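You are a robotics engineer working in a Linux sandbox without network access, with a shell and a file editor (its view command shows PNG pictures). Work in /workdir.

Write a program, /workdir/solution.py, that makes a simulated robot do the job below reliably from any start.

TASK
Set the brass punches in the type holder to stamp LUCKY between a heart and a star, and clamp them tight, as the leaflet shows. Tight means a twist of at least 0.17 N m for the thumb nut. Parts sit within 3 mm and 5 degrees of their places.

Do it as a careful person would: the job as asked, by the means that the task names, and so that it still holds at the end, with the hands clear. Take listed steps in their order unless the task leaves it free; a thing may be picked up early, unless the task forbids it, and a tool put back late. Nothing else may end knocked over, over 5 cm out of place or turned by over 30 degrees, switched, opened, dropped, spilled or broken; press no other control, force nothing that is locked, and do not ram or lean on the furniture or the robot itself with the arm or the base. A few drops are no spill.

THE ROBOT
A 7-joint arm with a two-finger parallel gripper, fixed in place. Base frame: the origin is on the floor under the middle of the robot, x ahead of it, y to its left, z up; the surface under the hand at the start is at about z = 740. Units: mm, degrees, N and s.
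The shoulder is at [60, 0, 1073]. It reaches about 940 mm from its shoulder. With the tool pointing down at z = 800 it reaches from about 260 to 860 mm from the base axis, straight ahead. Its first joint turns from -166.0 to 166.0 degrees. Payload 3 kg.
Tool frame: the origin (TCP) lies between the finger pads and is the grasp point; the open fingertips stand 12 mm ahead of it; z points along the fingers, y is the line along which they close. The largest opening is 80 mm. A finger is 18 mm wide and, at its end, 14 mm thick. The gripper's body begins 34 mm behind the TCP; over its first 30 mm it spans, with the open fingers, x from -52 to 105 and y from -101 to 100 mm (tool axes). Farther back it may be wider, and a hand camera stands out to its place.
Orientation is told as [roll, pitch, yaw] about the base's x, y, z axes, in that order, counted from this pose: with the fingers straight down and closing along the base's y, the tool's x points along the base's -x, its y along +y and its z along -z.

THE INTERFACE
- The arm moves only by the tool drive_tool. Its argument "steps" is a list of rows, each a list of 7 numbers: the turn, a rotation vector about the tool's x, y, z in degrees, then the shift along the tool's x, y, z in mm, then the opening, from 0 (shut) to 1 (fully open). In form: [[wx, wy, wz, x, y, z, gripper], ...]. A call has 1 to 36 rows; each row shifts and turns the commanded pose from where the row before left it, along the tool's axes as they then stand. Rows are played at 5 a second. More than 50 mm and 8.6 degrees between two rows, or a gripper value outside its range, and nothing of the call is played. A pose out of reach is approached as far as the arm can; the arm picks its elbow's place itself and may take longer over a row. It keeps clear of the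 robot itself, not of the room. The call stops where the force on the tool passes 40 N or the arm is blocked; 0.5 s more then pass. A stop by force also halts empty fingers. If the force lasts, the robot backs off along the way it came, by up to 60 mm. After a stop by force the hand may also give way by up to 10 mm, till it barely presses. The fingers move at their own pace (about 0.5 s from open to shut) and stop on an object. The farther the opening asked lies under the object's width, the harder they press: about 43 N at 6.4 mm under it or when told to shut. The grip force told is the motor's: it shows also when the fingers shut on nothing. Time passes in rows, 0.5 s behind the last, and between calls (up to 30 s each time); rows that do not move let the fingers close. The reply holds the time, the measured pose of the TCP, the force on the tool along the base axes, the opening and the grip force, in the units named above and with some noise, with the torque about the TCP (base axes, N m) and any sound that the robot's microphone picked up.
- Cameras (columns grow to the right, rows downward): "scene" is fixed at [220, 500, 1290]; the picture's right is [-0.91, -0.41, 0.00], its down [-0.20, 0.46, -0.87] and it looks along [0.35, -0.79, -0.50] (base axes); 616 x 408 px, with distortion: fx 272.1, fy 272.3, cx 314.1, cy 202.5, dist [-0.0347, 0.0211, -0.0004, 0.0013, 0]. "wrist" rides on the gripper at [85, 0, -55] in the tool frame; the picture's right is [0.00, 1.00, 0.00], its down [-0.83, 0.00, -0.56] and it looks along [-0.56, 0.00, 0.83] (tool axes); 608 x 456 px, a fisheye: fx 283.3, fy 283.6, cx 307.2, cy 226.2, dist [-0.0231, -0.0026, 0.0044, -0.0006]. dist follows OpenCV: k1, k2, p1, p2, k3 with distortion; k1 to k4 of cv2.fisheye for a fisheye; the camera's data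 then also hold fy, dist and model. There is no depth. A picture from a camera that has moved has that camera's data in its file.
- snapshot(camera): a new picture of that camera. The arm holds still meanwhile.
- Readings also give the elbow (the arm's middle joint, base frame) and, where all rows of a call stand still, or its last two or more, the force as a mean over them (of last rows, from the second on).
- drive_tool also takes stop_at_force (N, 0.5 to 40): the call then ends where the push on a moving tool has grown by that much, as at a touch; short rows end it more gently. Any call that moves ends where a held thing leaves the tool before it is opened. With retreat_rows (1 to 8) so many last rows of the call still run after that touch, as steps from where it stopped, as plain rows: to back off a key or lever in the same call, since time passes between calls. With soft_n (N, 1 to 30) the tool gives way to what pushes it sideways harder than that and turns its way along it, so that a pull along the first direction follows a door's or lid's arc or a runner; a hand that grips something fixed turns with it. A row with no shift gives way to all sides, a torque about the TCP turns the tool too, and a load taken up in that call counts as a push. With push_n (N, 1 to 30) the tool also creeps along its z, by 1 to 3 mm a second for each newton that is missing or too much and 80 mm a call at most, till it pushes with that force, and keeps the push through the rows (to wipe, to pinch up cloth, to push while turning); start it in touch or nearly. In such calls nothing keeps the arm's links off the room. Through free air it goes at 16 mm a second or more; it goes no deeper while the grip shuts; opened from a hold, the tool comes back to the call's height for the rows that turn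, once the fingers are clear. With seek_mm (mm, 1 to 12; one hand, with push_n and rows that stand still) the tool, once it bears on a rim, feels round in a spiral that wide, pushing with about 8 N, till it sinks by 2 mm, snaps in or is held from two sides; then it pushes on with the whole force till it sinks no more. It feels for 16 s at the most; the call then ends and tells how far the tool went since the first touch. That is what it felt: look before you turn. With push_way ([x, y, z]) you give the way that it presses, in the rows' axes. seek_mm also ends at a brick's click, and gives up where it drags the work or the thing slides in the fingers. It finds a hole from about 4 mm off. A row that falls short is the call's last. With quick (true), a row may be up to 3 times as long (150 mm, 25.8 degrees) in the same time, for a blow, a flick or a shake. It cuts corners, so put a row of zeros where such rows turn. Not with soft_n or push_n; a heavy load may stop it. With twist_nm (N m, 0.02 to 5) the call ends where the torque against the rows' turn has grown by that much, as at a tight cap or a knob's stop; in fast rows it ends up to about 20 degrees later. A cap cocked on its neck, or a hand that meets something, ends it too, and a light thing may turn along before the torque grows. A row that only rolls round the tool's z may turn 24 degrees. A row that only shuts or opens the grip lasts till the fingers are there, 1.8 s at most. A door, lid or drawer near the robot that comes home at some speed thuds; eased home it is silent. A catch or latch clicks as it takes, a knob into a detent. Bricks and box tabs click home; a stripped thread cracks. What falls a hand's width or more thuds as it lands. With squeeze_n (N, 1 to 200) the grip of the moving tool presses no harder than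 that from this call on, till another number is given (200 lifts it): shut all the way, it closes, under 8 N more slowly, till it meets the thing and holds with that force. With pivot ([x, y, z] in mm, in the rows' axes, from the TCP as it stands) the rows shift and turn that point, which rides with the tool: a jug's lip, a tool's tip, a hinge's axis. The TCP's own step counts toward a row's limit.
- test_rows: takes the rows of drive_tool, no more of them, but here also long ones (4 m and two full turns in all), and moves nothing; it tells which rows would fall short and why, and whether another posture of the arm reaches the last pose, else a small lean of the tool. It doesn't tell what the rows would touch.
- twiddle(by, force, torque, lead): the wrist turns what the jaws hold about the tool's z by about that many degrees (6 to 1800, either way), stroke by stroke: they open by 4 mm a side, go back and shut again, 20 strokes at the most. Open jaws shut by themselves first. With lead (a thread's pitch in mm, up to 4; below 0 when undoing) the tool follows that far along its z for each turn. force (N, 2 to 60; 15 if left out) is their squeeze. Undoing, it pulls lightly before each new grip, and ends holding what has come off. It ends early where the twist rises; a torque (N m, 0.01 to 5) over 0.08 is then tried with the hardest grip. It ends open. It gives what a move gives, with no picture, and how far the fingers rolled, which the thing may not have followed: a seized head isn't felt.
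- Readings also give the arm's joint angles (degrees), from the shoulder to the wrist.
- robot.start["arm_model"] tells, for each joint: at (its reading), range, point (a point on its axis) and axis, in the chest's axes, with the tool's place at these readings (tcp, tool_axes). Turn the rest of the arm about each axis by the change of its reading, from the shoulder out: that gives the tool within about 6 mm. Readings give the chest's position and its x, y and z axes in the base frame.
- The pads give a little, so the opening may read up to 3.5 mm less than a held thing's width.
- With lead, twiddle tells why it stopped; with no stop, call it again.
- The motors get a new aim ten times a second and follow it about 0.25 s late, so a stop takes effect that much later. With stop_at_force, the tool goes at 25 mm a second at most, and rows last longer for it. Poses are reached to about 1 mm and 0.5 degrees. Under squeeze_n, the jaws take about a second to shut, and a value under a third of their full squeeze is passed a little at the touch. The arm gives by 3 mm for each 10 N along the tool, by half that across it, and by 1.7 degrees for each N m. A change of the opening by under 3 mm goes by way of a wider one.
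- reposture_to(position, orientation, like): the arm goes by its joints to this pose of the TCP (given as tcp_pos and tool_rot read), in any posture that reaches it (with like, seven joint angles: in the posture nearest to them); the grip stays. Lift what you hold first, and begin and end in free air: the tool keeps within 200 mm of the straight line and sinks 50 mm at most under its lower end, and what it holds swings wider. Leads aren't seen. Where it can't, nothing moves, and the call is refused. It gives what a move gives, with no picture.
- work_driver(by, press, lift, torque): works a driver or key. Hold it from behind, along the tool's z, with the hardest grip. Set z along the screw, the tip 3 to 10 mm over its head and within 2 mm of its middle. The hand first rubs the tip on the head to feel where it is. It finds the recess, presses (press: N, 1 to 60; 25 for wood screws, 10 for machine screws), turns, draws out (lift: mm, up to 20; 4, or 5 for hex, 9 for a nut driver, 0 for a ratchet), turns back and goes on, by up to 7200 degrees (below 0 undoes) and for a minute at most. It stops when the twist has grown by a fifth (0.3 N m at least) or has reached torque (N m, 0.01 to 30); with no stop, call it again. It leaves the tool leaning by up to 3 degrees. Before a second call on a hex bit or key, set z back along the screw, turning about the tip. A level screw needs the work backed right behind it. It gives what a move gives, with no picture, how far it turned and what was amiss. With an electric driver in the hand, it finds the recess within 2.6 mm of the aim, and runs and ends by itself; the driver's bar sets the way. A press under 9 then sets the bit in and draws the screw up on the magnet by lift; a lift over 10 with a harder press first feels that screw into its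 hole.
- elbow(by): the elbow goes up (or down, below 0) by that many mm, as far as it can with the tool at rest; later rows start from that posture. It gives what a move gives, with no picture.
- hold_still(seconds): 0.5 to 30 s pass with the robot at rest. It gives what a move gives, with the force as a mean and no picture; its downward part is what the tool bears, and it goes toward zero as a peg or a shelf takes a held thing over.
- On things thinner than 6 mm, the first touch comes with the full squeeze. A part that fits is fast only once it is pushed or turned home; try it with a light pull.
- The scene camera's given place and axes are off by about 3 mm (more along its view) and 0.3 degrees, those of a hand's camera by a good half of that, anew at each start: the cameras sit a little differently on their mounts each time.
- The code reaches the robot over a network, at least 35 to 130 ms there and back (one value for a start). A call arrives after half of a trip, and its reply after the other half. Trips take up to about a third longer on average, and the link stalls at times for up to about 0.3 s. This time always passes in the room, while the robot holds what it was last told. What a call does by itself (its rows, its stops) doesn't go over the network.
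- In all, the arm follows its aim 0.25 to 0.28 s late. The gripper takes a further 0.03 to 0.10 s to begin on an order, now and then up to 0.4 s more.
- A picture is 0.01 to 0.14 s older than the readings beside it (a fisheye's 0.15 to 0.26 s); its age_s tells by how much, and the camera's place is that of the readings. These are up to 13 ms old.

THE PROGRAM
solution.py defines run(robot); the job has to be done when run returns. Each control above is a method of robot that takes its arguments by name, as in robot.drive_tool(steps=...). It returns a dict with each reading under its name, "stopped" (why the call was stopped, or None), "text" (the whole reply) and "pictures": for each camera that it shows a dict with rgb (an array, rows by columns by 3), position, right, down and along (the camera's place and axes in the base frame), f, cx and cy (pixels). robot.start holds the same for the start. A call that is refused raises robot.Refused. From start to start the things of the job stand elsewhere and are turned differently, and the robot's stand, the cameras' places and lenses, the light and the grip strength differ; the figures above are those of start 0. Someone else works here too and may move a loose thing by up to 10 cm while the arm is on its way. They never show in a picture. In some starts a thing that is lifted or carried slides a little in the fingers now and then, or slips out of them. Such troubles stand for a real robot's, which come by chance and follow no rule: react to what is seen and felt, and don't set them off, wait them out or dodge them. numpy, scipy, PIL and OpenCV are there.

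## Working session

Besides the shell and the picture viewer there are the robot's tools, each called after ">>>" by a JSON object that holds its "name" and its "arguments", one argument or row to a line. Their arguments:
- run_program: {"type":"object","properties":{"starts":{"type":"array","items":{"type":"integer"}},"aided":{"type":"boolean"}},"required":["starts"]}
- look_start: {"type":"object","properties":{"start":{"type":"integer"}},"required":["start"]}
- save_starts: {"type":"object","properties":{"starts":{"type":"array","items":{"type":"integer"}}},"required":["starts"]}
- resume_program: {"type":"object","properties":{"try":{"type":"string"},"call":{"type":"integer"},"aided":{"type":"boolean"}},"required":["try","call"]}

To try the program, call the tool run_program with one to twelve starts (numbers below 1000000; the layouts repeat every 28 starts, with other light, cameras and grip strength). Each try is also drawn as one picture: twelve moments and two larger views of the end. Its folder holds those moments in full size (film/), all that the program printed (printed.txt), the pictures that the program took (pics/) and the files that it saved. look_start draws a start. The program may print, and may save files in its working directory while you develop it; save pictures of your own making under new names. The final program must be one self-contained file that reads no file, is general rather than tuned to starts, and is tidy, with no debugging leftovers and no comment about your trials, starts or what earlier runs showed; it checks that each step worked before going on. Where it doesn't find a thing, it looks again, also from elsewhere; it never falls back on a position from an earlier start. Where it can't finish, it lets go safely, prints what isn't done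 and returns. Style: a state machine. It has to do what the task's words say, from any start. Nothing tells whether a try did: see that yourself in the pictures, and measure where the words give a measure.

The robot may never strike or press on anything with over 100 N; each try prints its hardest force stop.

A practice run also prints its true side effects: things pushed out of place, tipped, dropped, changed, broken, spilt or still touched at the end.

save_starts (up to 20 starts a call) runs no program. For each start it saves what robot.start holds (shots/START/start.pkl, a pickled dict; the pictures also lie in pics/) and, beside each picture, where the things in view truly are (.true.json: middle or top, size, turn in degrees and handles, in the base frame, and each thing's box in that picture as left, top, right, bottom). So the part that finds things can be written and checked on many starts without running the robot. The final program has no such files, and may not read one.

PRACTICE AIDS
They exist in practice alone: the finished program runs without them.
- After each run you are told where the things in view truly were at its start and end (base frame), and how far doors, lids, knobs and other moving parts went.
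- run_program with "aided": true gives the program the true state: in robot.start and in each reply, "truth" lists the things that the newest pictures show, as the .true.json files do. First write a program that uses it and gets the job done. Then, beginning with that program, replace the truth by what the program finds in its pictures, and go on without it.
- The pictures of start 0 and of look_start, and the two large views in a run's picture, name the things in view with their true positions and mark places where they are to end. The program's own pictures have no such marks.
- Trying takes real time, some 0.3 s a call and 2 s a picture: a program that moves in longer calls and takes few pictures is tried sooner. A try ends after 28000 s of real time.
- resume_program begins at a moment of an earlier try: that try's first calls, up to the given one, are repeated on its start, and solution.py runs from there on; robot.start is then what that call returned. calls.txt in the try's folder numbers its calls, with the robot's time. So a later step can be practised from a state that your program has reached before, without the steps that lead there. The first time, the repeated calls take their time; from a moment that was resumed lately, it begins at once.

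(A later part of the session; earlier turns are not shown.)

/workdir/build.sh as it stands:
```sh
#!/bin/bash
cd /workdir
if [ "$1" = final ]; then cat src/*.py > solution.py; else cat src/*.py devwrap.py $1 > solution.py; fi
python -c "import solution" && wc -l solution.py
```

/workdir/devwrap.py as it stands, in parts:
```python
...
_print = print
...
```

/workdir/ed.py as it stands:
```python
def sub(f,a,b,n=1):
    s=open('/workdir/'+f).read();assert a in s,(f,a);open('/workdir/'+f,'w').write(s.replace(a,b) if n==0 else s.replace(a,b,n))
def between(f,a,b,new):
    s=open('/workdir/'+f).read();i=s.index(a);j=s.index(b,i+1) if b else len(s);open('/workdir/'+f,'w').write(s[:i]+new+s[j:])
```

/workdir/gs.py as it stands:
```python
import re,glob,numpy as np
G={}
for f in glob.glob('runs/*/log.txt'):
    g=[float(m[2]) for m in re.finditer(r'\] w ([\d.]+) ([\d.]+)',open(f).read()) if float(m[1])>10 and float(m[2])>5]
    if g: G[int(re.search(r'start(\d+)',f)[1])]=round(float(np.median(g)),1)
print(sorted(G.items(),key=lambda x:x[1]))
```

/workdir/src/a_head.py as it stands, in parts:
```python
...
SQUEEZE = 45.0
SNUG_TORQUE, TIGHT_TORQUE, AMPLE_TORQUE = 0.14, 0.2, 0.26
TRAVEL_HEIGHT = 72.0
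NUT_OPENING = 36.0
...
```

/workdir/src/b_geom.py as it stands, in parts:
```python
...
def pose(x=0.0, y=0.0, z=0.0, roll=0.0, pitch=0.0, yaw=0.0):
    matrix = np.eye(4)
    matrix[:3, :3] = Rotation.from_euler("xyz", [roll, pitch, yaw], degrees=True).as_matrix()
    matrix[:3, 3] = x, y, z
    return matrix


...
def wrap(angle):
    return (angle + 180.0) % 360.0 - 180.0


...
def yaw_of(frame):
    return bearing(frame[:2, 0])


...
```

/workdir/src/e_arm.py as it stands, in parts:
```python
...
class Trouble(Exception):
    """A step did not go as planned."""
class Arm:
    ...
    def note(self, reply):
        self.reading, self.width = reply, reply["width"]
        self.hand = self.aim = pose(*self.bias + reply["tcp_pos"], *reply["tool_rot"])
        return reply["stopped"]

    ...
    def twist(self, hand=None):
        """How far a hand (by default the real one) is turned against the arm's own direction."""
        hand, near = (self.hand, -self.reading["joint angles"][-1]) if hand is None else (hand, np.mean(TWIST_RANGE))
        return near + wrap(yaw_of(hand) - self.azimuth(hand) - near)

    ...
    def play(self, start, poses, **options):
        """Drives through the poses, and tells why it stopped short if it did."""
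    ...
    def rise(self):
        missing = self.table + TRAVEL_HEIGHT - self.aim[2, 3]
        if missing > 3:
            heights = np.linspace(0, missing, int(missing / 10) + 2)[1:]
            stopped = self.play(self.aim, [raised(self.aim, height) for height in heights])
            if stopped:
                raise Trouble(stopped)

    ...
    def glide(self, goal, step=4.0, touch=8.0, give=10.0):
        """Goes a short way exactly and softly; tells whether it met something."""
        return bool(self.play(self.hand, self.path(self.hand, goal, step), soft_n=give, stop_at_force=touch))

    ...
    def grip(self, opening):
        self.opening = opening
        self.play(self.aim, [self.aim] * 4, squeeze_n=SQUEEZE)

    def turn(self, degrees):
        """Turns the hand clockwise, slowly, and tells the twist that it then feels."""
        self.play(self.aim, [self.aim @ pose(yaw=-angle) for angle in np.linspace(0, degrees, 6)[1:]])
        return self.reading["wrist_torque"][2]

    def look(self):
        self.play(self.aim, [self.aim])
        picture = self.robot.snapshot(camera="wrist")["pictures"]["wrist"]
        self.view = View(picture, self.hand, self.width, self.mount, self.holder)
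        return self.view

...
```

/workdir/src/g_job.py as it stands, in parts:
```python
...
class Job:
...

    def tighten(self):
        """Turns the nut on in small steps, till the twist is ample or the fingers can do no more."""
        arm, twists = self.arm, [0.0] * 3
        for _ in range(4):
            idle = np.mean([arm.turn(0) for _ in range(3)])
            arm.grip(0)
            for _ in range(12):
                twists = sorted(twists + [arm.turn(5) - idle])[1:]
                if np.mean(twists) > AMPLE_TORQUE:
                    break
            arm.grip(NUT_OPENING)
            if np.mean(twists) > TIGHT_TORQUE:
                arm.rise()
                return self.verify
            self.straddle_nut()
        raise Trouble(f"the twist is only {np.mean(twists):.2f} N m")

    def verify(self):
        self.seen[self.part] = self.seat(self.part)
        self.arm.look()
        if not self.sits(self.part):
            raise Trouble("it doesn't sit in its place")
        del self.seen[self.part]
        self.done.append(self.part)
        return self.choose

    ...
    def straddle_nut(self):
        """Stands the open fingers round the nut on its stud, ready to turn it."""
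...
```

```bash
cd /workdir && cat src/d_find.py src/f_grasp.py
```

```text
# ---------------------------------------------------------------- finding things

GOOD_FIT, FAIR_FIT = 0.65, 0.5


def level(frame, z):
    return pose(*frame[:2, 3], z, yaw=yaw_of(frame))


def holder_guesses(view, around, radius, step):
    """Places that look like a grey plate with a red stripe on a brown board."""
    plan = Plan(view, level(around, ROUGH_TABLE_Z + HOLDER_TOP), radius, radius, step)
    red = ramp(plan.redness - plan.yellowness, 0.08, 0.25)
    brown = ramp(plan.redness, 0.04, 0.09)
    plate, board = oblong(100, 22), oblong(116, 33)
    layers = [(red, 1.0, oblong(57, 3, at_y=-20)), (brown, 1.0, oblong(116, 33, without=plate)),
              (brown, -1.0, oblong(96, 15, at_y=3)), (brown, -0.5, oblong(130, 47, without=board))]
    return plan.match(layers, 140, np.arange(0, 360, 1.5 * step), 0.35, 120)


def find_holder(view, around):
    for guess in holder_guesses(view, around, 300, 2)[:2]:
        found, fit = refine([view], holder_edges, raised(guess, -HOLDER_TOP), (9, 9, 9, 0, 0, 5), (8, 5, 3, 2))
        if fit > GOOD_FIT:
            return found
    return None


def find_leaflet(view, holder):
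    """A frame on the leaflet's face whose z points out of the paper."""
    plan = Plan(view, holder @ pose(y=260, z=2), 330, 150, 1.5)
    light = np.log(plan.rgb.min(-1) + 10)
    steps = np.roll(light, -2, axis=0) - np.roll(light, 2, axis=0)
    usable = cv2.erode(plan.shown.astype(np.uint8), np.ones((7, 7))) > 0
    table = np.median(plan.grey[plan.shown & (carry(inverse(holder), plan.points)[..., 1] < 240)])
    paper = ramp(plan.rgb.min(-1) / table, 0.9, 1.3)
    rim = (ramp(steps, 0.1, 0.7) * cv2.blur(paper, (9, 13), anchor=(4, 0)) - 0.2) * usable
    layers = [(rim, 1.0, oblong(LEAFLET_HALF_WIDTH, 1.5))]
    for guess in plan.match(layers, LEAFLET_HALF_WIDTH + 2, np.arange(-12, 12.1, 0.5), 0.05, 200)[:1]:
        return guess @ pose(roll=90 - LEAFLET_LEAN)
    return None


@lru_cache(maxsize=None)
def glyph_kernels(angle, step):
    """The punch's face as a weight, and each glyph on it with mean 0 and spread 1."""
    def turned(image):
        size = 2 * int(12 / step) + 1
        c, s = np.cos(np.radians(angle)), np.sin(np.radians(angle))
        linear = np.array([[c, s], [-s, c]]) * step * GLYPH_DOTS
        shift = GLYPH_HALF * GLYPH_DOTS - linear @ [size // 2, size // 2]
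        return cv2.warpAffine(image, np.column_stack([linear, shift]), (size, size),
                              flags=cv2.INTER_LINEAR | cv2.WARP_INVERSE_MAP)

    ticks = np.linspace(-GLYPH_HALF, GLYPH_HALF, len(glyph_mask("star")))
    face = turned(oblong(7.0, 8.6)(*np.meshgrid(ticks, ticks)).astype(np.float32))
    face /= face.sum()
    kernels = []
    for glyph in GLYPHS:
        shape = turned(cv2.blur(glyph_mask(glyph).astype(np.float32), (31, 31)))
        shape -= (shape * face).sum()
        kernels.append(shape * face / np.sqrt((shape ** 2 * face).sum()))
    return face, kernels


def glyph_scores(plan, angles):
    """How well each glyph at each angle correlates with a plan, everywhere."""
    grey = cv2.GaussianBlur(plan.grey, (0, 0), 0.6)
    scores = np.empty((len(angles), len(GLYPHS)) + grey.shape, np.float16)
    for i, angle in enumerate(angles):
        face, kernels = glyph_kernels(angle, plan.step)
        spread = np.sqrt(abs(cv2.filter2D(grey ** 2, -1, face) - cv2.filter2D(grey, -1, face) ** 2) + 50)
        scores[i] = [cv2.filter2D(grey, -1, kernel) / spread for kernel in kernels]
    return scores


def find_punches(view, around, radius, floor):
    """The upright punches near a place, by glyph: (pose, fit)."""
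    plan = Plan(view, level(around, floor + GLYPH_Z - 0.5), radius, radius, 0.8)
    angles = range(0, 360, 8)
    scores = glyph_scores(plan, angles)
    whole = cv2.erode(plan.shown.astype(np.uint8), np.ones((19, 19)))
    found = {}
    for row, column in plan.peaks(scores.max((0, 1)).astype(float) * whole, 0.68, 13)[:14]:
        local = scores[..., max(row - 2, 0):row + 3, max(column - 2, 0):column + 3].max((2, 3)).astype(float)
        likely = (local == maximum_filter(local, (5, 1), mode="wrap")) & (local > local.max() - 0.1)
        readings = []
        for i, g in sorted(np.argwhere(likely), key=lambda cell: -local[tuple(cell)])[:6]:
            guess = pose(*plan.points[row, column, :2], floor, yaw=yaw_of(plan.frame) + angles[i])
            frame, fit = refine([view], punch_model(GLYPHS[g]), guess, (5, 5, 5, 0, 0, 10), (4, 3, 2))
            readings.append((fit + local[i, g], fit, GLYPHS[g], frame))
        _, fit, glyph, frame = max(readings, key=lambda reading: reading[0])
        if fit > found.get(glyph, (None, GOOD_FIT))[1]:
            found[glyph] = frame, fit
    return found


def read_punch(views, at):
    """The glyph on a punch, and the punch's pose with that glyph upright."""
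    readings, scores = list(product((0, 180), GLYPHS)), 0
    for view in views:
        plan = Plan(view, at @ pose(z=GLYPH_Z - 0.5), 14.4, 14.4, 0.8)
        scores = scores + glyph_scores(plan, (0, 180))[..., 16:-16, 16:-16].max((2, 3)) * plan.shown.mean() ** 2
    turn, glyph = readings[scores.argmax()]
    return glyph, at @ pose(yaw=turn)


def keeper_spots(view, around, radius, table):
    """Places that look like a blue frame."""
    plan = Plan(view, level(around, table + REST_TOP + KEEPER_HEIGHT), radius + 100, radius + 100, 2)
    blue = ramp(plan.blueness, 0.1, 0.2)
    plate = oblong(95, 16.5, without=oblong(57, 10))
    layers = [(blue, 1.0, plate), (blue, -1.0, oblong(107, 27, without=plate))]
    return [raised(spot, -KEEPER_HEIGHT) for spot in plan.match(layers, 112, range(0, 180, 3), 0.2, 100)[:2]]


def find_keepers(view, around, radius, table):
    fits = [refine([view], keeper_edges, spot, (9, 9, 9, 0, 0, 5), (9, 6, 3, 2))
            for spot in keeper_spots(view, around, radius, table)]
    return [found for found, fit in fits if fit > GOOD_FIT]


def find_nuts(view, around, radius, table):
    plan = Plan(view, level(around, table + NUT_HEIGHT), radius, radius, 1)
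    gold = ramp(plan.yellowness, 0.1, 0.18)
    light = np.log(plan.grey + 10) * plan.shown
    layers = [(gold, 1.0, ring(4, 11.5)), (gold, -1.0, ring(14, 19)),
              (light, 0.4, ring(4, 8)), (light, -0.4, ring(0, 2.5))]
    fits = [refine([view], nut_edges, raised(guess, -NUT_HEIGHT), (5, 5, 0, 0, 0, 0), (5, 3, 2))
            for guess in plan.match(layers, 20, [0], 0.7, 22)[:8]]
    return [found for found, fit in fits if fit > 0.6]


def is_upturned(view, at, fit):
    """Whether what was taken for an upright nut fits better with its collar up."""
    return refine([view], nut_edges, at @ pose(z=NUT_HEIGHT + NUT_COLLAR, roll=180), (3, 3, 3, 0, 0, 0))[1] > fit


def is_near(at, seat, part, slack=2.0):
    period = 180 if part == "keeper" else 360
    turn = 0 if part in NUTS else (yaw_of(at) - yaw_of(seat) + period / 2) % period - period / 2
    return distance(at, seat) < slack and max(abs(turn), tilt_of(at)) < 2 * slack


def shows_seated(view, part, seat):
    model = glyph_model(part) if part in GLYPHS else model_of(part)
    at, fit = refine([view], model, seat, (2, 2, 0.2, 0, 0, 0 if part in NUTS else 3), (6, 4, 2))
    glyph, at = read_punch([view], at) if part in GLYPHS else (part, at)
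    return fit > GOOD_FIT and glyph == part and is_near(at, seat, part)


def screened(view, points, known):
    """Whether the rays through the points meet a known (part, pose)."""
    met = np.zeros(points.shape[:-1], bool)
    for part, frame in known:
        met |= np.isfinite(entry_into(frame, [bounds_of(part, 3)], view.eye, points))
    return met


def brass_spots(view, around, radius, table, known):
    """Middles of whatever is brass-coloured, about as large as a punch or a nut, and not known."""
    plan = Plan(view, level(around, table + 16), radius, radius, 2)
    brass = brassiness(plan.rgb)
    brass[brass > 0] *= ~screened(view, plan.points[brass > 0], known)
    spots = plan.match([(brass, 1.0, ring(0, 13)), (brass, -0.7, ring(20, 28))], 30, [0], 0.25, 28)
    return [level(spot, table + TRAY_FLOOR) for spot in spots]


def clutter(views, around, radius, table, known):
    """Points of coloured things that stand on the grey table, other than the known ones."""
    for_it, against = False, False
    for view in views:
        plan = Plan(view, level(around, table + REST_TOP), radius, radius, 2)
        coloured = (plan.redness > 0.07) | (plan.yellowness > 0.11) | (plan.blueness > 0.13)
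        coloured = cv2.medianBlur(coloured.astype(np.uint8), 3) > 0
        open_to_view = plan.shown & ~screened(view, plan.points, known)
        for_it, against = for_it | open_to_view & coloured, against | open_to_view & ~coloured
    return plan.points[for_it & ~against]


# ---------------------------------------------------------------- finding what has fallen

def space_over(spot, radius, table):
    ticks = np.arange(-radius, radius + 1, 2.0)
    return np.stack(np.meshgrid(spot[0, 3] + ticks, spot[1, 3] + ticks, table + np.arange(-10, 56, 2.0)), -1)


def keeper_guesses(views, spot, table):
    """Poses along the main axis of the space that all views show as blue."""
    points, votes = space_over(spot, 120, table), 0
    for view in views:
        pixels = view.project(points)
        blue = view.sample(pixels, BLUE) > 0.45 * view.sample(pixels, GREY) + 5
        votes = votes + np.where(blue, 1, -9) * view.shows(points)
    solid = points[votes >= 2]
    if len(solid) < 100:
        return []
    along = np.linalg.eigh(np.cov(solid.T))[1][:, 2]
    frame = pose(*solid.mean(0), pitch=-elevation(along), yaw=bearing(along))
    shifts = list(product(range(-12, 13, 3), range(-6, 7, 2), range(-12, 13, 2)))
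    return [best_guess(views, keeper_edges, [frame @ pose(*shift, roll, pitch) for shift in shifts])
            for roll, pitch in product(range(-45, 46, 15), (-3, 0, 3))]


def brass_contrast(views, model, frame, shifts=np.zeros((1, 3))):
    """For each shift of a pose, how much more brass shows just inside its outline than just outside."""
    contrasts = []
    for view in views:
        edges = model(carry(inverse(frame), view.eye))
        edges = select(edges, edges.channel == YELLOW)
        rims = carry(frame, [edges.points + edges.sides, edges.points - 2 * edges.sides])
        inner, outer = view.sample(view.project(rims[:, None] + shifts[:, None]), BRASS)
        contrasts.append((inner - outer).mean(1))
    return np.mean(contrasts, axis=0)


def tumbled_guesses(views, part, model, spot, table, known):
    """The likeliest poses of a punch or nut, any way up, where all views show brass."""
    points = space_over(spot, 36, table)
    solid = np.prod([view.sample(view.project(points), BRASS) for view in views], axis=0)
    for other, frame in known:
        local, (low, high) = carry(inverse(frame), points), bounds_of(other, 3)
        solid[((local > low - [0, 0, 20]) & (local < high)).all(-1)] = 0
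    score = gaussian_filter(solid, 3.5, mode="constant") - np.linalg.norm(points[..., :2] - spot[:2, 3], axis=-1) / 100
    middle = points[np.unravel_index(score.argmax(), score.shape)]
    shifts = np.array(list(product((-2.5, 0, 2.5), (-2.5, 0, 2.5), (-5, -2.5, 0, 2.5, 5))))
    guesses = []
    for tilt in np.arange(0, 181, 22.5):
        spins = 1 if part in NUTS else max(1, round(8 * np.sin(np.radians(tilt))))
        for spin, yaw in product(np.arange(spins) * 180 / spins, range(0, 360, 15)):
            frame = pose(*middle, pitch=tilt, yaw=yaw) @ pose(z=-9, yaw=spin)
            scores = brass_contrast(views, model, frame, shifts)
            guesses.append((scores.max(), pose(*shifts[scores.argmax()]) @ frame))
    return [frame for _, frame in sorted(guesses, key=lambda guess: -guess[0])[:30]]


def find_anyhow(views, part, spot, table, known):
    """The pose and fit of a part of this kind near a spot, however it lies, from views all round."""
    model = punch_model() if part in GLYPHS else model_of(part)
    guesses = (keeper_guesses(views, spot, table) if part == "keeper"
               else tumbled_guesses(views, part, model, spot, table, known))
    fits = [refine(views, model, guess, (6, 6, 6, 15, 15, 0 if part in NUTS else 15), (7, 4, 3, 2))
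            for guess in guesses + [spot]]
    return max(fits, key=lambda fit: fit[1])

# ---------------------------------------------------------------- grasps

# hand: the hand's pose in the part's frame; width: what the fingers will hold.
Grasp = namedtuple("Grasp", "hand width cost")


def leaning(tips, turn, roll, pitch):
    """A hand with the middle between its fingertips at a given point."""
    return pose(*tips, roll, pitch, turn) @ pose(z=FINGERTIP)


def dip(angle, lever):
    return lever * abs(np.sin(np.radians(angle)))


def punch_grasps():
    """By the head, with no finger standing out on the star's side; else by the flanks, to be regripped."""
    for turn, roll, pitch, aside in product((0, 90, 180, 270), (0, -4, 4, -8, 8), range(-10, 30, 5), (0, 2.5)):
        height = SHOULDER_Z + 0.7 + dip(pitch, FINGER_HALF_WIDTH) + dip(roll, FOOT_LENGTH / 2)
        cost = abs(pitch) / 10 + abs(roll) / 3 + aside / 3
        if turn % 180:
            yield Grasp(leaning((0, aside, height), turn, roll, pitch), PUNCH_WIDTH, cost + 5)
        else:
            x = 2 + aside + dip(max(0, pitch if turn else -pitch), FACE_Z - SHOULDER_Z)
            yield Grasp(leaning((x, 0, height), turn, roll, pitch), HEAD_LENGTH, cost)


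def keeper_grasps():
    for turn, roll, pitch, x, height in product((0, 180), range(-14, 15, 2), (0, -10, 10, 20), (0, -12, 12, -30, 30),
                                                (-2.5, -1, 1, 2.5)):
        if height + dip(roll, KEEPER_WIDTH / 2) - dip(pitch, FINGER_HALF_WIDTH) < 2.2:
            yield Grasp(leaning((x, 0, height), turn, roll, pitch), KEEPER_WIDTH,
                        abs(pitch) / 10 + abs(roll) / 3 + abs(x) / 8 + (height + 2.5) / 2)


def nut_grasps():
    for turn, pitch in product(range(0, 360, 10), (0, 10, 20)):
        yield Grasp(leaning((0, 0, NUT_GRIP), turn, 0, pitch), NUT_WIDTH, pitch / 2)


def resting_lean(held):
    """The hand's lean that brings a held part so near upright that it stands, or else lays it on a side."""
    up = held[:3, 2] if abs(held[1, 2]) < 0.7 else held[:3, 0]
    pitches = wrap(np.array([0, 90, -90, 180]) - bearing(up[[2, 0]]))
    possible = np.clip(pitches, LEAST_PITCH, MOST_PITCH)
    return pose(roll=np.degrees(np.arcsin(up[1]))) @ pose(pitch=possible[abs(possible - pitches) < 30][0])


def fallen_grasps(part, at):
    """Across any level width of a fallen part, best with a lean that lets the hand stand it up."""
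    if part in NUTS:
        holds = [(side, (NUT_COLLAR + NUT_HEIGHT) / 2, NUT_WIDTH) for side in circle(1, 0, 1, GREY, 24).sides[:12]]
        holds.append(((0, 0, 1), NUT_HEIGHT / 2, NUT_HEIGHT))
    else:
        holds = [((1, 0, 0), 11, PUNCH_WIDTH), ((0, 1, 0), 9, FOOT_LENGTH), ((0, 0, 1), GLYPH_Z / 2, GLYPH_Z)]
    top = carry(at, corners_of(part))[:, 2].max()
    for (axis, z, width), way, pitch, bite in product(holds, (-1, 1), (LEAST_PITCH, -20, 0, 20, 35, 43, MOST_PITCH),
                                                      (3, 4.5, 6, 7.5, 9, 11, 14, 17)):
        across, middle = way * at[:3, :3] @ axis, carry(at, [0, 0, z])
        roll = elevation(across)
        if abs(roll) < 40:
            frame = pose(*middle, roll=roll, yaw=bearing(across) - 90)
            tips = pose(-4 * np.sin(np.radians(pitch)), 0, top - middle[2] - dip(roll, width / 2) - bite, pitch=pitch)
            hand = inverse(at) @ frame @ tips @ pose(z=FINGERTIP)
            tilt_left = tilt_of(resting_lean(inverse(hand)) @ inverse(hand))
            yield Grasp(hand, width, tilt_left / 10 + abs(roll) / 8 + abs(pitch) / 50 + 30 / bite)


def grasps_for(part, at):
    if part == "keeper":
        return keeper_grasps()
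    return fallen_grasps(part, at) if is_fallen(part, at) else nut_grasps() if part in NUTS else punch_grasps()


def is_fallen(part, at):
    return part != "keeper" and tilt_of(at) > 4


def fingertips(opening, thickness):
    """The corners of the fingers' ends, in the hand's frame."""
    return np.array([(x, side * (opening / 2 + out), -FINGERTIP) for x, side, out in
                     product((-FINGER_HALF_WIDTH, FINGER_HALF_WIDTH), (-1, 1), (0, thickness))])


def hand_solid(opening):
    """Boxes round a finger, its knuckle, the gripper's body and the camera's bracket."""
    inner, wide = opening / 2, FINGER_HALF_WIDTH
    return np.array([((-wide, inner, -FINGERTIP), (wide, inner + FINGER_THICKNESS, 99)),
                     ((-13, inner + 4, 6), (13, inner + 29, 99)),
                     ((-25, -104, 34), (25, 104, 99)), ((-95, -25, 48), (54, 25, 99))])


def lowest_point(hand, opening):
    corners = np.array([corner for box in hand_solid(opening) for corner in product(*box.T)])
    return carry(hand, np.vstack([corners, corners * [1, -1, 1]]))[:, 2].min()


def clearance(hand, opening, points):
    """How far the open hand stays from the points."""
    if not len(points):
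        return np.inf
    local, boxes = carry(inverse(hand), points), hand_solid(opening)
    local[:, 1] = abs(local[:, 1])
    beyond = np.maximum(boxes[:, 0] - local[:, None], local[:, None] - boxes[:, 1])
    return float((np.linalg.norm(np.maximum(beyond, 0), axis=-1) + np.minimum(beyond.max(-1), 0)).min())


def box_points(boxes):
    """Points all over the tops of some boxes."""
    return np.array([(x, y, high[2]) for low, high in boxes
                     for x in np.linspace(low[0], high[0], int((high[0] - low[0]) / 3) + 2)
                     for y in np.linspace(low[1], high[1], int((high[1] - low[1]) / 3) + 2)])


HOLDER_POINTS = box_points([*HOLDER_BOXES, ((-116, -33, 0), (116, 33, BOARD_TOP))]
                           + [((x - 3, -3, 0), (x + 3, 3, STUD_TOP)) for x in (-STUD_X, STUD_X)])
```

```bash
cd /workdir && cat > h4.py <<'E'
def HOOK(j):
    a=j.arm;r=j.robot
    def nut(tag):
        o=r.r.snapshot(camera='scene')
        _print(tag,[(t['centre'],t['yaw']) for t in o['truth'] if 'nut' in t['name']], 'hand yaw',round(yaw_of(a.hand),1))
    a.opening=36
    home=a.hand.copy()
    nut('start')
    for tq in (0.17,0.2,0.2,0.25,0.3):
        o=r.twiddle(by=90,force=60,torque=tq,lead=1);o.pop('truth',0);a.note(o)
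        _print(tq,o['stopped'],[(k,v) for k,v in o.items() if k not in _KNOWN]);nut('tw')
    a.opening=36
    for rate in (2,4,8,16,24):
        a.glide(home@pose(yaw=40));a.grip(0)
        n=int(48/rate)
        a.play(a.aim,[a.aim@pose(yaw=-rate*(i+1)) for i in range(n)])
        _print('rate',rate,a.reading['wrist_torque'],a.reading['stopped'],a.reading.get('sound'))
        a.grip(36);nut('after')
    a.rise()
    j.run=lambda:None
E
./build.sh h4.py
```

```text
1638 solution.py
```

>>> {"name": "resume_program", "arguments": {
  "try": "017_start19",
  "call": 423,
  "aided": true
}}

```text
start 19: the program ran to its end; ended at 995 s after 37 calls; force stops 0; side effects: none; picture: runs/019_start19/film.png
truly, at the start (base frame, mm): star punch middle [761.0, 333.0, 756.0], turned -99.0 degrees; letter y punch middle [757.0, 231.0, 756.0], turned 90.0 degrees; letter k punch middle [708.0, 386.0, 756.0], turned -93.0 degrees; letter c punch middle [755.0, 180.0, 756.0], turned 177.0 degrees; letter u punch middle [701.0, 233.0, 756.0], turned -3.0 degrees; letter l punch middle [764.0, 384.0, 756.0], turned 87.0 degrees; heart punch middle [703.0, 284.0, 756.0], turned -89.0 degrees; keeper plate middle [765.0, -56.0, 754.0], turned -87.0 degrees; thumb nut middle [475.0, -56.0, 747.0], turned -47.0 degrees; thumb nut middle [533.0, -139.0, 747.0], turned 74.0 degrees; letter v punch middle [706.0, 335.0, 756.0], turned 87.0 degrees; type holder middle [570.0, 140.0, 756.0], turned -90.0 degrees; type tray middle [731.0, 283.0, 745.0], turned -93.0 degrees
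truly, at the end (base frame, mm): star punch middle [570.0, 188.0, 760.0], turned -90.0 degrees; letter y punch middle [570.0, 172.0, 760.0], turned -90.0 degrees; letter k punch middle [570.0, 156.0, 760.0], turned -90.0 degrees; letter c punch middle [570.0, 140.0, 760.0], turned -90.0 degrees; letter u punch middle [570.0, 124.0, 760.0], turned -90.0 degrees; letter l punch middle [570.0, 108.0, 760.0], turned -90.0 degrees; heart punch middle [570.0, 91.0, 760.0], turned -90.0 degrees; keeper plate middle [570.0, 140.0, 762.0], turned -90.0 degrees; thumb nut middle [570.0, 60.0, 772.0], turned -71.0 degrees; thumb nut middle [570.0, 220.0, 772.0], turned -103.0 degrees; type holder middle [570.0, 140.0, 756.0], turned -90.0 degrees; letter j punch middle [699.0, 182.0, 756.0], turned -98.0 degrees; keeper rest middle [765.0, -56.0, 746.0], turned -87.0 degrees; type tray middle [731.0, 283.0, 745.0], turned -93.0 degrees; letter t punch middle [759.0, 282.0, 756.0], turned -3.0 degrees; letter v punch middle [706.0, 335.0, 756.0], turned 87.0 degrees
start [([570.0, 60.0, 772.0], -58.0), ([570.0, 220.0, 772.0], -104.0)] hand yaw 17.7
0.17 the twist at the wrist rose to the torque asked for [('fingers rolled', 1.0), ('strokes', 2)]
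tw [([570.0, 60.0, 772.0], -58.0), ([570.0, 220.0, 772.0], -104.0)] hand yaw 16.9
0.2 the twist at the wrist rose to the torque asked for [('fingers rolled', 1.0), ('strokes', 2)]
tw [([570.0, 60.0, 772.0], -67.0), ([570.0, 220.0, 772.0], -104.0)] hand yaw 5.3
0.2 the twist at the wrist rose to the torque asked for [('fingers rolled', 1.0), ('strokes', 2)]
tw [([570.0, 60.0, 772.0], -68.0), ([570.0, 220.0, 772.0], -104.0)] hand yaw 5.1
0.25 None [('fingers rolled', 90.0), ('strokes', 2)]
tw [([570.0, 60.0, 772.0], -69.0), ([570.0, 220.0, 772.0], -104.0)] hand yaw -85.1
0.3 None [('fingers rolled', 90.0), ('strokes', 2)]
tw [([570.0, 60.0, 772.0], -69.0), ([570.0, 220.0, 772.0], -104.0)] hand yaw -114.9
rate 2 [-0.05, -0.03, -0.02] None None
after [([570.0, 60.0, 772.0], -70.0), ([570.0, 220.0, 772.0], -104.0)] hand yaw 9.4
rate 4 [0.01, -0.01, -0.01] None None
after [([570.0, 60.0, 772.0], -71.0), ([570.0, 220.0, 772.0], -104.0)] hand yaw 9.9
rate 8 [0.03, -0.01, -0.05] None None
after [([570.0, 60.0, 772.0], -71.0), ([570.0, 220.0, 772.0], -104.0)] hand yaw 9.9
rate 16 [-0.01, -0.01, -0.01] None None
after [([570.0, 60.0, 772.0], -71.0), ([570.0, 220.0, 772.0], -103.0)] hand yaw 9.3
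rate 24 [-0.03, -0.02, -0.04] None None
after [([570.0, 60.0, 772.0], -71.0), ([570.0, 220.0, 772.0], -103.0)] hand yaw 9.7
clock 995.1
```

```bash
cd /workdir && cat > h4.py <<'E'
def HOOK(j):
    a=j.arm;r=j.robot
    def nut(tag):
        o=r.r.snapshot(camera='scene')
        _print(tag,[(t['yaw']) for t in o['truth'] if 'nut' in t['name']], 'hand yaw',round(yaw_of(a.hand),1))
    a.opening=36
    home=a.hand.copy()
    def stroke(tq,rate,total=60):
        n=int(total/rate)
        y=yaw_of(a.hand)
        s=a.play(a.aim,[a.aim@pose(yaw=-rate*(i+1)) for i in range(n)],twist_nm=tq)
        return (bool(s),round(y-yaw_of(a.hand)),a.reading['wrist_torque'][2])
    for tq in (0.02,0.02,0.03,0.05):
        a.glide(home@pose(yaw=40));_print('free',tq,stroke(tq,3))
    for rate in (3,8):
      for tq in (0.14,0.15,0.16,0.17,0.18,0.19,0.2,0.21,0.22,0.23,0.24):
        out=[]
        for k in range(3):
            a.glide(home@pose(yaw=40+10*k));a.grip(0);out.append(stroke(tq,rate));a.aim=a.hand;a.grip(36)
        nut(f'{rate} {tq} {out}')
    a.rise()
    j.run=lambda:None
E
./build.sh h4.py
```

```text
1640 solution.py
```

>>> {"name": "resume_program", "arguments": {
  "try": "017_start19",
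  "call": 423,
  "aided": true
}}

```text
start 19: the program ran to its end; ended at 1307 s after 295 calls; force stops 0; side effects: none; picture: runs/020_start19/film.png
truly, at the start (base frame, mm): star punch middle [761.0, 333.0, 756.0], turned -99.0 degrees; letter y punch middle [757.0, 231.0, 756.0], turned 90.0 degrees; letter k punch middle [708.0, 386.0, 756.0], turned -93.0 degrees; letter c punch middle [755.0, 180.0, 756.0], turned 177.0 degrees; letter u punch middle [701.0, 233.0, 756.0], turned -3.0 degrees; letter l punch middle [764.0, 384.0, 756.0], turned 87.0 degrees; heart punch middle [703.0, 284.0, 756.0], turned -89.0 degrees; keeper plate middle [765.0, -56.0, 754.0], turned -87.0 degrees; thumb nut middle [475.0, -56.0, 747.0], turned -47.0 degrees; thumb nut middle [533.0, -139.0, 747.0], turned 74.0 degrees; letter v punch middle [706.0, 335.0, 756.0], turned 87.0 degrees; type holder middle [570.0, 140.0, 756.0], turned -90.0 degrees; type tray middle [731.0, 283.0, 745.0], turned -93.0 degrees
truly, at the end (base frame, mm): star punch middle [570.0, 188.0, 760.0], turned -90.0 degrees; letter y punch middle [570.0, 172.0, 760.0], turned -90.0 degrees; letter k punch middle [570.0, 156.0, 760.0], turned -90.0 degrees; letter c punch middle [570.0, 140.0, 760.0], turned -90.0 degrees; letter u punch middle [570.0, 124.0, 760.0], turned -90.0 degrees; letter l punch middle [570.0, 108.0, 760.0], turned -90.0 degrees; heart punch middle [570.0, 91.0, 760.0], turned -90.0 degrees; keeper plate middle [570.0, 140.0, 762.0], turned -90.0 degrees; thumb nut middle [570.0, 60.0, 772.0], turned -75.0 degrees; thumb nut middle [570.0, 220.0, 772.0], turned -103.0 degrees; type holder middle [570.0, 140.0, 756.0], turned -90.0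 degrees; letter j punch middle [699.0, 182.0, 756.0], turned -98.0 degrees; keeper rest middle [765.0, -56.0, 746.0], turned -87.0 degrees; type tray middle [731.0, 283.0, 745.0], turned -93.0 degrees; letter t punch middle [759.0, 282.0, 756.0], turned -3.0 degrees; letter v punch middle [706.0, 335.0, 756.0], turned 87.0 degrees
free 0.02 (False, 60, 0.0)
free 0.02 (False, 60, 0.01)
free 0.03 (False, 60, -0.01)
free 0.05 (False, 60, 0.05)
3 0.14 [(True, 11, -0.12), (True, 0, 0.1), (True, 4, -0.09)] [-61.0, -104.0] hand yaw 73.6
3 0.15 [(True, 13, -0.12), (True, 0, 0.0), (True, 7, -0.07)] [-64.0, -104.0] hand yaw 71.0
3 0.16 [(True, 17, -0.06), (True, 1, -0.02), (True, 9, -0.11)] [-65.0, -103.0] hand yaw 69.2
3 0.17 [(True, 20, -0.08), (True, 1, -0.07), (True, 10, -0.11)] [-66.0, -103.0] hand yaw 67.6
3 0.18 [(True, 1, -0.04), (True, 1, -0.05), (True, 11, -0.06)] [-67.0, -103.0] hand yaw 67.0
3 0.19 [(True, 23, -0.06), (True, 3, -0.08), (True, 12, -0.08)] [-68.0, -103.0] hand yaw 66.1
3 0.2 [(True, 23, -0.03), (True, 3, -0.07), (True, 12, 0.09)] [-68.0, -103.0] hand yaw 65.5
3 0.21 [(True, 24, -0.07), (True, 4, -0.05), (True, 14, -0.06)] [-69.0, -103.0] hand yaw 64.2
3 0.22 [(True, 25, -0.03), (True, 5, -0.12), (True, 15, -0.03)] [-70.0, -103.0] hand yaw 62.6
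3 0.23 [(False, 60, 0.18), (True, 7, -0.05), (True, 17, 0.15)] [-72.0, -103.0] hand yaw 60.7
3 0.24 [(True, 28, 0.01), (True, 8, -0.07), (True, 18, -0.03)] [-72.0, -103.0] hand yaw 59.4
8 0.14 [(True, 0, 0.1), (True, 5, -0.05), (True, 2, -0.05)] [-72.0, -103.0] hand yaw 75.5
8 0.15 [(True, 0, 0.08), (True, 6, -0.02), (True, 16, -0.12)] [-72.0, -103.0] hand yaw 62.1
8 0.16 [(True, 1, 0.09), (True, 5, 0.01), (True, 16, -0.07)] [-73.0, -103.0] hand yaw 62.4
8 0.17 [(True, 0, 0.06), (True, 6, 0.01), (True, 17, -0.12)] [-73.0, -103.0] hand yaw 61.4
8 0.18 [(False, 56, 0.14), (True, 7, 0.03), (True, 17, -0.12)] [-73.0, -103.0] hand yaw 60.4
8 0.19 [(True, 1, 0.18), (True, 7, 0.19), (True, 18, -0.12)] [-73.0, -103.0] hand yaw 59.9
8 0.2 [(True, 2, 0.11), (True, 8, 0.03), (True, 18, -0.08)] [-74.0, -103.0] hand yaw 59.3
8 0.21 [(True, 1, 0.19), (True, 9, -0.01), (True, 18, -0.04)] [-74.0, -103.0] hand yaw 59.3
8 0.22 [(True, 1, 0.1), (True, 9, 0.03), (True, 20, -0.08)] [-74.0, -103.0] hand yaw 58.3
8 0.23 [(True, 2, 0.0), (True, 10, 0.05), (True, 21, 0.01)] [-75.0, -103.0] hand yaw 56.7
8 0.24 [(True, 2, 0.07), (True, 11, 0.04), (True, 21, 0.03)] [-75.0, -103.0] hand yaw 56.6
clock 1306.7
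```

```bash
cd /workdir && cat > h4.py <<'E'
def HOOK(j):
    a=j.arm;r=j.robot
    def nut():
        o=r.r.snapshot(camera='scene')
        return [(t['yaw']) for t in o['truth'] if 'nut' in t['name']][0]
    a.opening=36
    home=a.hand.copy()
    def stroke(tq,rate,total=75):
        n=int(total/rate)
        a.opening=0
        s=a.play(a.aim,[a.aim]*6+[a.aim@pose(yaw=-rate*(i+1)) for i in range(n)],twist_nm=tq)
        return (bool(s),round(yaw_of(a.hand)%30),[v for k,v in a.reading.items() if k.startswith('stopped in')],a.reading['wrist_torque'][2],nut())
    for rate in (3,):
      for tq in (0.14,0.17,0.19,0.2,0.21,0.22,0.23,0.24,0.26):
        out=[]
        for k in range(4):
            a.glide(home@pose(yaw=40+7.5*k));out.append(stroke(tq,rate));a.aim=a.hand;a.grip(36)
        _print(f'{rate} {tq} {out}')
    a.rise()
    j.run=lambda:None
E
./build.sh h4.py
```

```text
1638 solution.py
```

>>> {"name": "resume_program", "arguments": {
  "try": "017_start19",
  "call": 423,
  "aided": true
}}

```text
start 19: the program ran to its end; ended at 1111 s after 145 calls; force stops 0; side effects: none; picture: runs/021_start19/film.png
truly, at the start (base frame, mm): star punch middle [761.0, 333.0, 756.0], turned -99.0 degrees; letter y punch middle [757.0, 231.0, 756.0], turned 90.0 degrees; letter k punch middle [708.0, 386.0, 756.0], turned -93.0 degrees; letter c punch middle [755.0, 180.0, 756.0], turned 177.0 degrees; letter u punch middle [701.0, 233.0, 756.0], turned -3.0 degrees; letter l punch middle [764.0, 384.0, 756.0], turned 87.0 degrees; heart punch middle [703.0, 284.0, 756.0], turned -89.0 degrees; keeper plate middle [765.0, -56.0, 754.0], turned -87.0 degrees; thumb nut middle [475.0, -56.0, 747.0], turned -47.0 degrees; thumb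 nut middle [533.0, -139.0, 747.0], turned 74.0 degrees; letter v punch middle [706.0, 335.0, 756.0], turned 87.0 degrees; type holder middle [570.0, 140.0, 756.0], turned -90.0 degrees; type tray middle [731.0, 283.0, 745.0], turned -93.0 degrees
truly, at the end (base frame, mm): star punch middle [570.0, 188.0, 760.0], turned -90.0 degrees; letter y punch middle [570.0, 172.0, 760.0], turned -90.0 degrees; letter k punch middle [570.0, 156.0, 760.0], turned -90.0 degrees; letter c punch middle [570.0, 140.0, 760.0], turned -90.0 degrees; letter u punch middle [570.0, 124.0, 760.0], turned -90.0 degrees; letter l punch middle [570.0, 108.0, 760.0], turned -90.0 degrees; heart punch middle [570.0, 91.0, 760.0], turned -90.0 degrees; keeper plate middle [570.0, 139.0, 762.0], turned -90.0 degrees; thumb nut middle [570.0, 60.0, 772.0], turned -72.0 degrees; thumb nut middle [570.0, 220.0, 772.0], turned -103.0 degrees; type holder middle [570.0, 140.0, 756.0], turned -90.0 degrees; letter j punch middle [699.0, 182.0, 756.0], turned -98.0 degrees; keeper rest middle [765.0, -56.0, 746.0], turned -87.0 degrees; type tray middle [731.0, 283.0, 745.0], turned -93.0 degrees; letter t punch middle [759.0, 282.0, 756.0], turned -3.0 degrees; letter v punch middle [706.0, 335.0, 756.0], turned 87.0 degrees
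easured one'], 0.0, -67.0), (True, 6, ['the torque grew by the amount asked; the commanded pose is now the measured one'], -0.05, -67.0), (True, 6, ['the torque grew by the amount asked; the commanded pose is now the measured one'], -0.05, -67.0)]
3 0.21 [(True, 5, ['the torque grew by the amount asked; the commanded pose is now the measured one'], -0.09, -67.0), (True, 5, ['the torque grew by the amount asked; the commanded pose is now the measured one'], 0.03, -68.0), (True, 5, ['the torque grew by the amount asked; the commanded pose is now the measured one'], -0.03, -68.0), (True, 6, ['the torque grew by the amount asked; the commanded pose is now the measured one'], -0.09, -68.0)]
3 0.22 [(True, 3, ['the torque grew by the amount asked; the commanded pose is now the measured one'], -0.07, -68.0), (True, 4, ['the torque grew by the amount asked; the commanded pose is now the measured one'], 0.01, -68.0), (True, 3, ['the torque grew by the amount asked; the commanded pose is now the measured one'], -0.03, -69.0), (True, 4, ['the torque grew by the amount asked; the commanded pose is now the measured one'], -0.02, -69.0)]
3 0.23 [(True, 3, ['the torque grew by the amount asked; the commanded pose is now the measured one'], -0.07, -69.0), (True, 2, ['the torque grew by the amount asked; the commanded pose is now the measured one'], 0.0, -69.0), (True, 2, ['the torque grew by the amount asked; the commanded pose is now the measured one'], -0.07, -70.0), (True, 2, ['the torque grew by the amount asked; the commanded pose is now the measured one'], -0.06, -70.0)]
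3 0.24 [(True, 1, ['the torque grew by the amount asked; the commanded pose is now the measured one'], 0.02, -70.0), (True, 1, ['the torque grew by the amount asked; the commanded pose is now the measured one'], -0.04, -71.0), (True, 1, ['the torque grew by the amount asked; the commanded pose is now the measured one'], -0.03, -71.0), (True, 1, ['the torque grew by the amount asked; the commanded pose is now the measured one'], -0.08, -71.0)]
3 0.26 [(True, 29, ['the torque grew by the amount asked; the commanded pose is now the measured one'], -0.08, -72.0), (True, 29, ['the torque grew by the amount asked; the commanded pose is now the measured one'], -0.05, -72.0), (True, 28, ['the torque grew by the amount asked; the commanded pose is now the measured one'], -0.01, -72.0), (True, 29, ['the torque grew by the amount asked; the commanded pose is now the measured one'], -0.03, -72.0)]
clock 1111.0
```

```bash
cd /workdir && sed "s/\['the torque[^]]*\], //g" runs/021_start19/printed.txt
```

```text
3 0.14 [(True, 18, -0.11, -57.0), (True, 5, -0.08, -55.0), (True, 12, 0.05, -58.0), (True, 17, -0.08, -57.0)]
3 0.17 [(True, 17, -0.04, -58.0), (True, 15, -0.03, -60.0), (True, 12, 0.04, -62.0), (True, 12, 0.07, -62.0)]
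3 0.19 [(True, 11, -0.1, -63.0), (True, 3, -0.09, -63.0), (True, 10, -0.06, -64.0), (True, 10, -0.15, -64.0)]
3 0.2 [(True, 9, -0.11, -65.0), (True, 5, 0.0, -67.0), (True, 6, -0.05, -67.0), (True, 6, -0.05, -67.0)]
3 0.21 [(True, 5, -0.09, -67.0), (True, 5, 0.03, -68.0), (True, 5, -0.03, -68.0), (True, 6, -0.09, -68.0)]
3 0.22 [(True, 3, -0.07, -68.0), (True, 4, 0.01, -68.0), (True, 3, -0.03, -69.0), (True, 4, -0.02, -69.0)]
3 0.23 [(True, 3, -0.07, -69.0), (True, 2, 0.0, -69.0), (True, 2, -0.07, -70.0), (True, 2, -0.06, -70.0)]
3 0.24 [(True, 1, 0.02, -70.0), (True, 1, -0.04, -71.0), (True, 1, -0.03, -71.0), (True, 1, -0.08, -71.0)]
3 0.26 [(True, 29, -0.08, -72.0), (True, 29, -0.05, -72.0), (True, 28, -0.01, -72.0), (True, 29, -0.03, -72.0)]
clock 1111.0
```

```bash
cd /workdir && cat ed.py && python - <<'E'
from ed import *
between('src/e_arm.py','    def turn(self, degrees):','    def look(self):','''    def wring(self, degrees, torque):
        """Shuts the open fingers and turns them clockwise; tells whether the twist rose to the torque."""
        self.opening = 0
        poses = [self.aim] * 6 + [self.aim @ pose(yaw=-angle) for angle in range(3, degrees + 1, 3)]
        return "torque" in (self.play(self.aim, poses, twist_nm=torque, squeeze_n=SQUEEZE) or "")

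''')
between('src/g_job.py','    def tighten(self):','    def verify(self):','''    def tighten(self):
        """Turns the nut on until two strokes have ended at a tight twist."""
        arm, tight_strokes = self.arm, 0
        for torque in TIGHT_TORQUES:
            tight_strokes += arm.wring(75, torque)
            arm.grip(NUT_OPENING)
            if tight_strokes == 2:
                arm.rise()
                return self.verify
            self.straddle_nut()
        raise Trouble("it doesn't get tight")

''')
sub('src/a_head.py','SNUG_TORQUE, TIGHT_TORQUE, AMPLE_TORQUE = 0.14, 0.2, 0.26','SNUG_TORQUE = 0.14\nTIGHT_TORQUES = (0.26, 0.26, 0.26, 0.23, 0.23, 0.21, 0.21, 0.19, 0.19)  # less to spare if the fingers slip')
E
grep -n "def wring" -A8 src/e_arm.py; grep -n "== tighten" -B2 runs/017_start0/log.txt runs/015_start3/log.txt| cut -c1-200; python gs.py | tail -30
```

```text
def sub(f,a,b,n=1):
    s=open('/workdir/'+f).read();assert a in s,(f,a);open('/workdir/'+f,'w').write(s.replace(a,b) if n==0 else s.replace(a,b,n))
def between(f,a,b,new):
    s=open('/workdir/'+f).read();i=s.index(a);j=s.index(b,i+1) if b else len(s);open('/workdir/'+f,'w').write(s[:i]+new+s[j:])
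110:    def wring(self, degrees, torque):
111-        """Shuts the open fingers and turns them clockwise; tells whether the twist rose to the torque."""
112-        self.opening = 0
113-        poses = [self.aim] * 6 + [self.aim @ pose(yaw=-angle) for angle in range(3, degrees + 1, 3)]
114-        return "torque" in (self.play(self.aim, poses, twist_nm=torque, squeeze_n=SQUEEZE) or "")
115-
116-    def look(self):
117-        self.play(self.aim, [self.aim])
118-        picture = self.robot.snapshot(camera="wrist")["pictures"]["wrist"]
runs/017_start0/log.txt-1702-  #1206 2287.1 twidd 0 by=600 force=20 torqu=0.14 lead=1.0 -> [-79.8 -0.6 46.0 0.2 0.1 126.2] F [ 0.1  0.2 -0.1] T [-0.01, 0.0, 0.01] w 35.5 0.1 the twist at the wrist ros
runs/017_start0/log.txt-1703-  #1207 2287.9 drive 1 soft_=10.0 stop_=8.0 -> [-80.4 0.3 45.6 0.2 0.1 126.2] F [-0.   0.1  0. ] T [-0.02, 0.02, 0.0] w 35.5 0.0 
runs/017_start0/log.txt:1704:== tighten left nut
--
runs/017_start0/log.txt-1759-  #1249 2493.7 twidd 0 by=600 force=20 torqu=0.14 lead=1.0 -> [79.7 -0.1 45.4 0.0 -0.4 110.1] F [-0.1 -0.2 -0.2] T [0.01, 0.02, -0.01] w 36.8 0.0 the twist at the wrist ro
runs/017_start0/log.txt-1760-  #1250 2494.5 drive 1 soft_=10.0 stop_=8.0 -> [79.5 0.0 46.5 0.0 0.1 110.1] F [ 0.7 -0.2  0.7] T [-0.03, -0.02, 0.01] w 36.8 0.0 
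runs/017_start0/log.txt:1761:== tighten right nut
--
runs/015_start3/log.txt-501-  #366 652.1 twidd 0 by=600 force=20 torqu=0.14 lead=1.0 -> [-79.7 -0.4 45.5 0.0 0.3 122.8] F [ 0.1 -0.1  0.3] T [0.04, 0.02, 0.01] w 35.5 0.0 the twist at the wrist rose t
runs/015_start3/log.txt-502-  #367 653.0 drive 1 soft_=10.0 stop_=8.0 -> [-79.9 0.9 46.6 0.0 0.3 122.8] F [-0.4  0.1  0.7] T [-0.02, 0.04, -0.02] w 35.5 0.0 
runs/015_start3/log.txt:503:== tighten left nut
--
runs/015_start3/log.txt-563-  #413 857.0 twidd 0 by=600 force=20 torqu=0.14 lead=1.0 -> [80.1 -0.7 45.7 0.0 0.2 111.6] F [ 0.1  0.2 -0.1] T [0.03, -0.01, -0.04] w 35.5 0.0 the twist at the wrist rose 
runs/015_start3/log.txt-564-  #414 857.8 drive 1 soft_=10.0 stop_=8.0 -> [80.2 0.2 46.6 0.0 0.2 111.6] F [ 0.4 -0.1  0.7] T [-0.04, 0.03, 0.0] w 35.5 0.1 
runs/015_start3/log.txt:565:== tighten right nut
[(8, 23.0), (19, 24.0), (15, 24.0), (11, 25.0), (5, 25.1), (2, 30.0), (1, 30.1), (17, 32.0), (6, 37.0), (4, 39.0), (3, 40.0), (14, 40.0), (12, 41.0), (10, 42.0), (9, 42.1), (0, 43.0), (13, 43.0), (7, 44.0)]
```

```bash
cd /workdir && cat > h4.py <<'E'
def HOOK(j):
    a=j.arm;r=j.robot
    def nut():
        o=r.r.snapshot(camera='wrist')
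        return [(t['yaw']) for t in o['truth'] if 'nut' in t['name'] and t['centre'][2]>760]
    a.opening=36
    home=a.hand.copy()
    _print(nut())
    for tq in (0.26,0.26,0.26,0.26,0.14,0.17,0.2,0.23,0.26,0.3,0.35,0.4,0.5,0.7):
        y=yaw_of(a.hand);s=a.wring(75,tq);T=a.reading['wrist_torque'][2];y=wrap(y-yaw_of(a.hand));t=a.reading.get('sound'),a.reading['stopped'];a.grip(36)
        _print(tq,s,round(y),T,nut(),t)
        if a.twist()<0: a.glide(home)
    a.rise()
    j.run=lambda:None
E
./build.sh h4.py
```

```text
1629 solution.py
```

>>> {"name": "resume_program", "arguments": {
  "try": "015_start3",
  "call": 367,
  "aided": true
}}

```text
start 3: the program ran to its end; ended at 736 s after 49 calls; force stops 0; side effects: none; picture: runs/022_start3/film.png
truly, at the start (base frame, mm): star punch middle [408.0, 722.0, 756.0], turned -50.0 degrees; letter y punch middle [481.0, 651.0, 756.0], turned 139.0 degrees; letter k punch middle [320.0, 720.0, 756.0], turned 173.0 degrees; letter c punch middle [518.0, 615.0, 756.0], turned -134.0 degrees; letter u punch middle [442.0, 611.0, 756.0], turned 46.0 degrees; letter l punch middle [371.0, 757.0, 756.0], turned 136.0 degrees; heart punch middle [405.0, 646.0, 756.0], turned -40.0 degrees; keeper plate middle [665.0, 417.0, 754.0], turned -22.0 degrees; thumb nut middle [377.0, 573.0, 747.0], turned -125.0 degrees; thumb nut middle [398.0, 368.0, 747.0], turned -158.0 degrees
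truly, at the end (base frame, mm): star punch middle [341.0, 537.0, 760.0], turned -45.0 degrees; letter y punch middle [352.0, 525.0, 760.0], turned -45.0 degrees; letter k punch middle [364.0, 514.0, 760.0], turned -45.0 degrees; letter c punch middle [375.0, 502.0, 760.0], turned -45.0 degrees; letter u punch middle [386.0, 491.0, 760.0], turned -45.0 degrees; letter l punch middle [397.0, 480.0, 760.0], turned -45.0 degrees; heart punch middle [409.0, 468.0, 760.0], turned -45.0 degrees; keeper plate middle [375.0, 501.0, 762.0], turned -45.0 degrees; thumb nut middle [319.0, 559.0, 772.0], turned 11.0 degrees; thumb nut middle [398.0, 368.0, 747.0], turned -158.0 degrees; type holder middle [375.0, 502.0, 756.0], turned -45.0 degrees; letter v punch middle [369.0, 682.0, 756.0], turned 136.0 degrees; type tray middle [425.0, 666.0, 745.0], turned -44.0 degrees; letter j punch middle [479.0, 575.0, 756.0], turned -49.0 degrees; letter t punch middle [444.0, 686.0, 756.0], turned 46.0 degrees; leaflet middle [576.0, 788.0, 873.0], turned -42.0 degrees
[33.0]
0.26 True 5 -0.14 [28.0] (None, 'stopped in row 9: the torque grew by the amount asked; the commanded pose is now the measured one')
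0.26 True 2 -0.13 [26.0] (None, 'stopped in row 9: the torque grew by the amount asked; the commanded pose is now the measured one')
0.26 True 1 -0.14 [25.0] (None, 'stopped in row 8: the torque grew by the amount asked; the commanded pose is now the measured one')
0.26 True 2 -0.14 [23.0] (None, 'stopped in row 9: the torque grew by the amount asked; the commanded pose is now the measured one')
0.14 True 0 -0.22 [23.0] (None, 'stopped in row 8: the torque grew by the amount asked; the commanded pose is now the measured one')
0.17 True 1 -0.17 [23.0] (None, 'stopped in row 8: the torque grew by the amount asked; the commanded pose is now the measured one')
0.2 True 1 -0.08 [22.0] (None, 'stopped in row 8: the torque grew by the amount asked; the commanded pose is now the measured one')
0.23 True 1 -0.13 [22.0] (None, 'stopped in row 8: the torque grew by the amount asked; the commanded pose is now the measured one')
0.26 True 1 -0.07 [21.0] (None, 'stopped in row 8: the torque grew by the amount asked; the commanded pose is now the measured one')
0.3 True 2 -0.1 [19.0] (None, 'stopped in row 9: the torque grew by the amount asked; the commanded pose is now the measured one')
0.35 True 16 -0.15 [19.0] (None, 'stopped in row 13: the torque grew by the amount asked; the commanded pose is now the measured one')
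0.4 True 18 -0.11 [17.0] (None, 'stopped in row 13: the torque grew by the amount asked; the commanded pose is now the measured one')
0.5 False 75 0.05 [13.0] (None, None)
0.7 False 75 0.14 [11.0] (None, None)
clock 735.7
```

```bash
cd /workdir && grep -A6 "== verify left nut" runs/015_start3/log.txt | cut -c1-200; cat > h4.py <<'E'
def HOOK(j):
    a=j.arm;r=j.robot
    def nut():
        o=r.r.snapshot(camera='wrist')
        return [int(t['yaw']) for t in o['truth'] if 'nut' in t['name'] and t['centre'][2]>760][0]
    a.opening=36
    home=a.hand.copy()
    for rate in (3,1):
        a.glide(home@pose(yaw=-60));a.grip(0);a.play(a.aim,[a.aim@pose(yaw=3*i) for i in range(1,21)]);a.grip(36)
        _print('rate',rate,nut())
        for tq in (0.03,0.05,0.08,0.11,0.14,0.17,0.2,0.23,0.26,0.3):
            out=[]
            for k in range(3):
                y=yaw_of(a.hand);a.opening=0
                s=a.play(a.aim,[a.aim]*6+[a.aim@pose(yaw=-rate*i) for i in range(1,31)],twist_nm=tq)
                T=a.reading['wrist_torque'][2];y=wrap(y-yaw_of(a.hand));a.grip(36)
                out.append((int(bool(s)),round(y),T,nut()))
                if a.twist()<0: a.glide(home)
            _print(tq,out)
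    a.rise()
    j.run=lambda:None
E
./build.sh h4.py
```

```text
== verify left nut
  #379 670.8 drive 1  -> [-80.1 0.1 72.0 -0.1 -0.1 97.7] F [-0.1 -0.1 -0. ] T [-0.02, -0.01, -0.01] w 36.3 0.1 
  #380 pic p97 true [-79.9 0.3 31.8 0.0 0.0 59.0] tilt 0 true [111.7 -78.2 6.8 0.0 0.0 -113.0] tilt 0
   sits (0.0s): True [-79.8 -0.1 24.9 0.0 0.0 0.0] fit 0.95
== locate right nut
  #381 673.1 drive 8  -> [29.9 42.4 269.8 0.2 -0.4 90.1] F [ 0.1 -1.1 -0.2] T [-0.01, 0.04, -0.02] w 80.1 0.1 
  #382 673.9 drive 1  -> [29.6 42.5 269.6 0.2 -0.4 90.1] F [ 0.2 -0.  -0.1] T [0.0, 0.01, 0.0] w 80.1 0.1 
1636 solution.py
```

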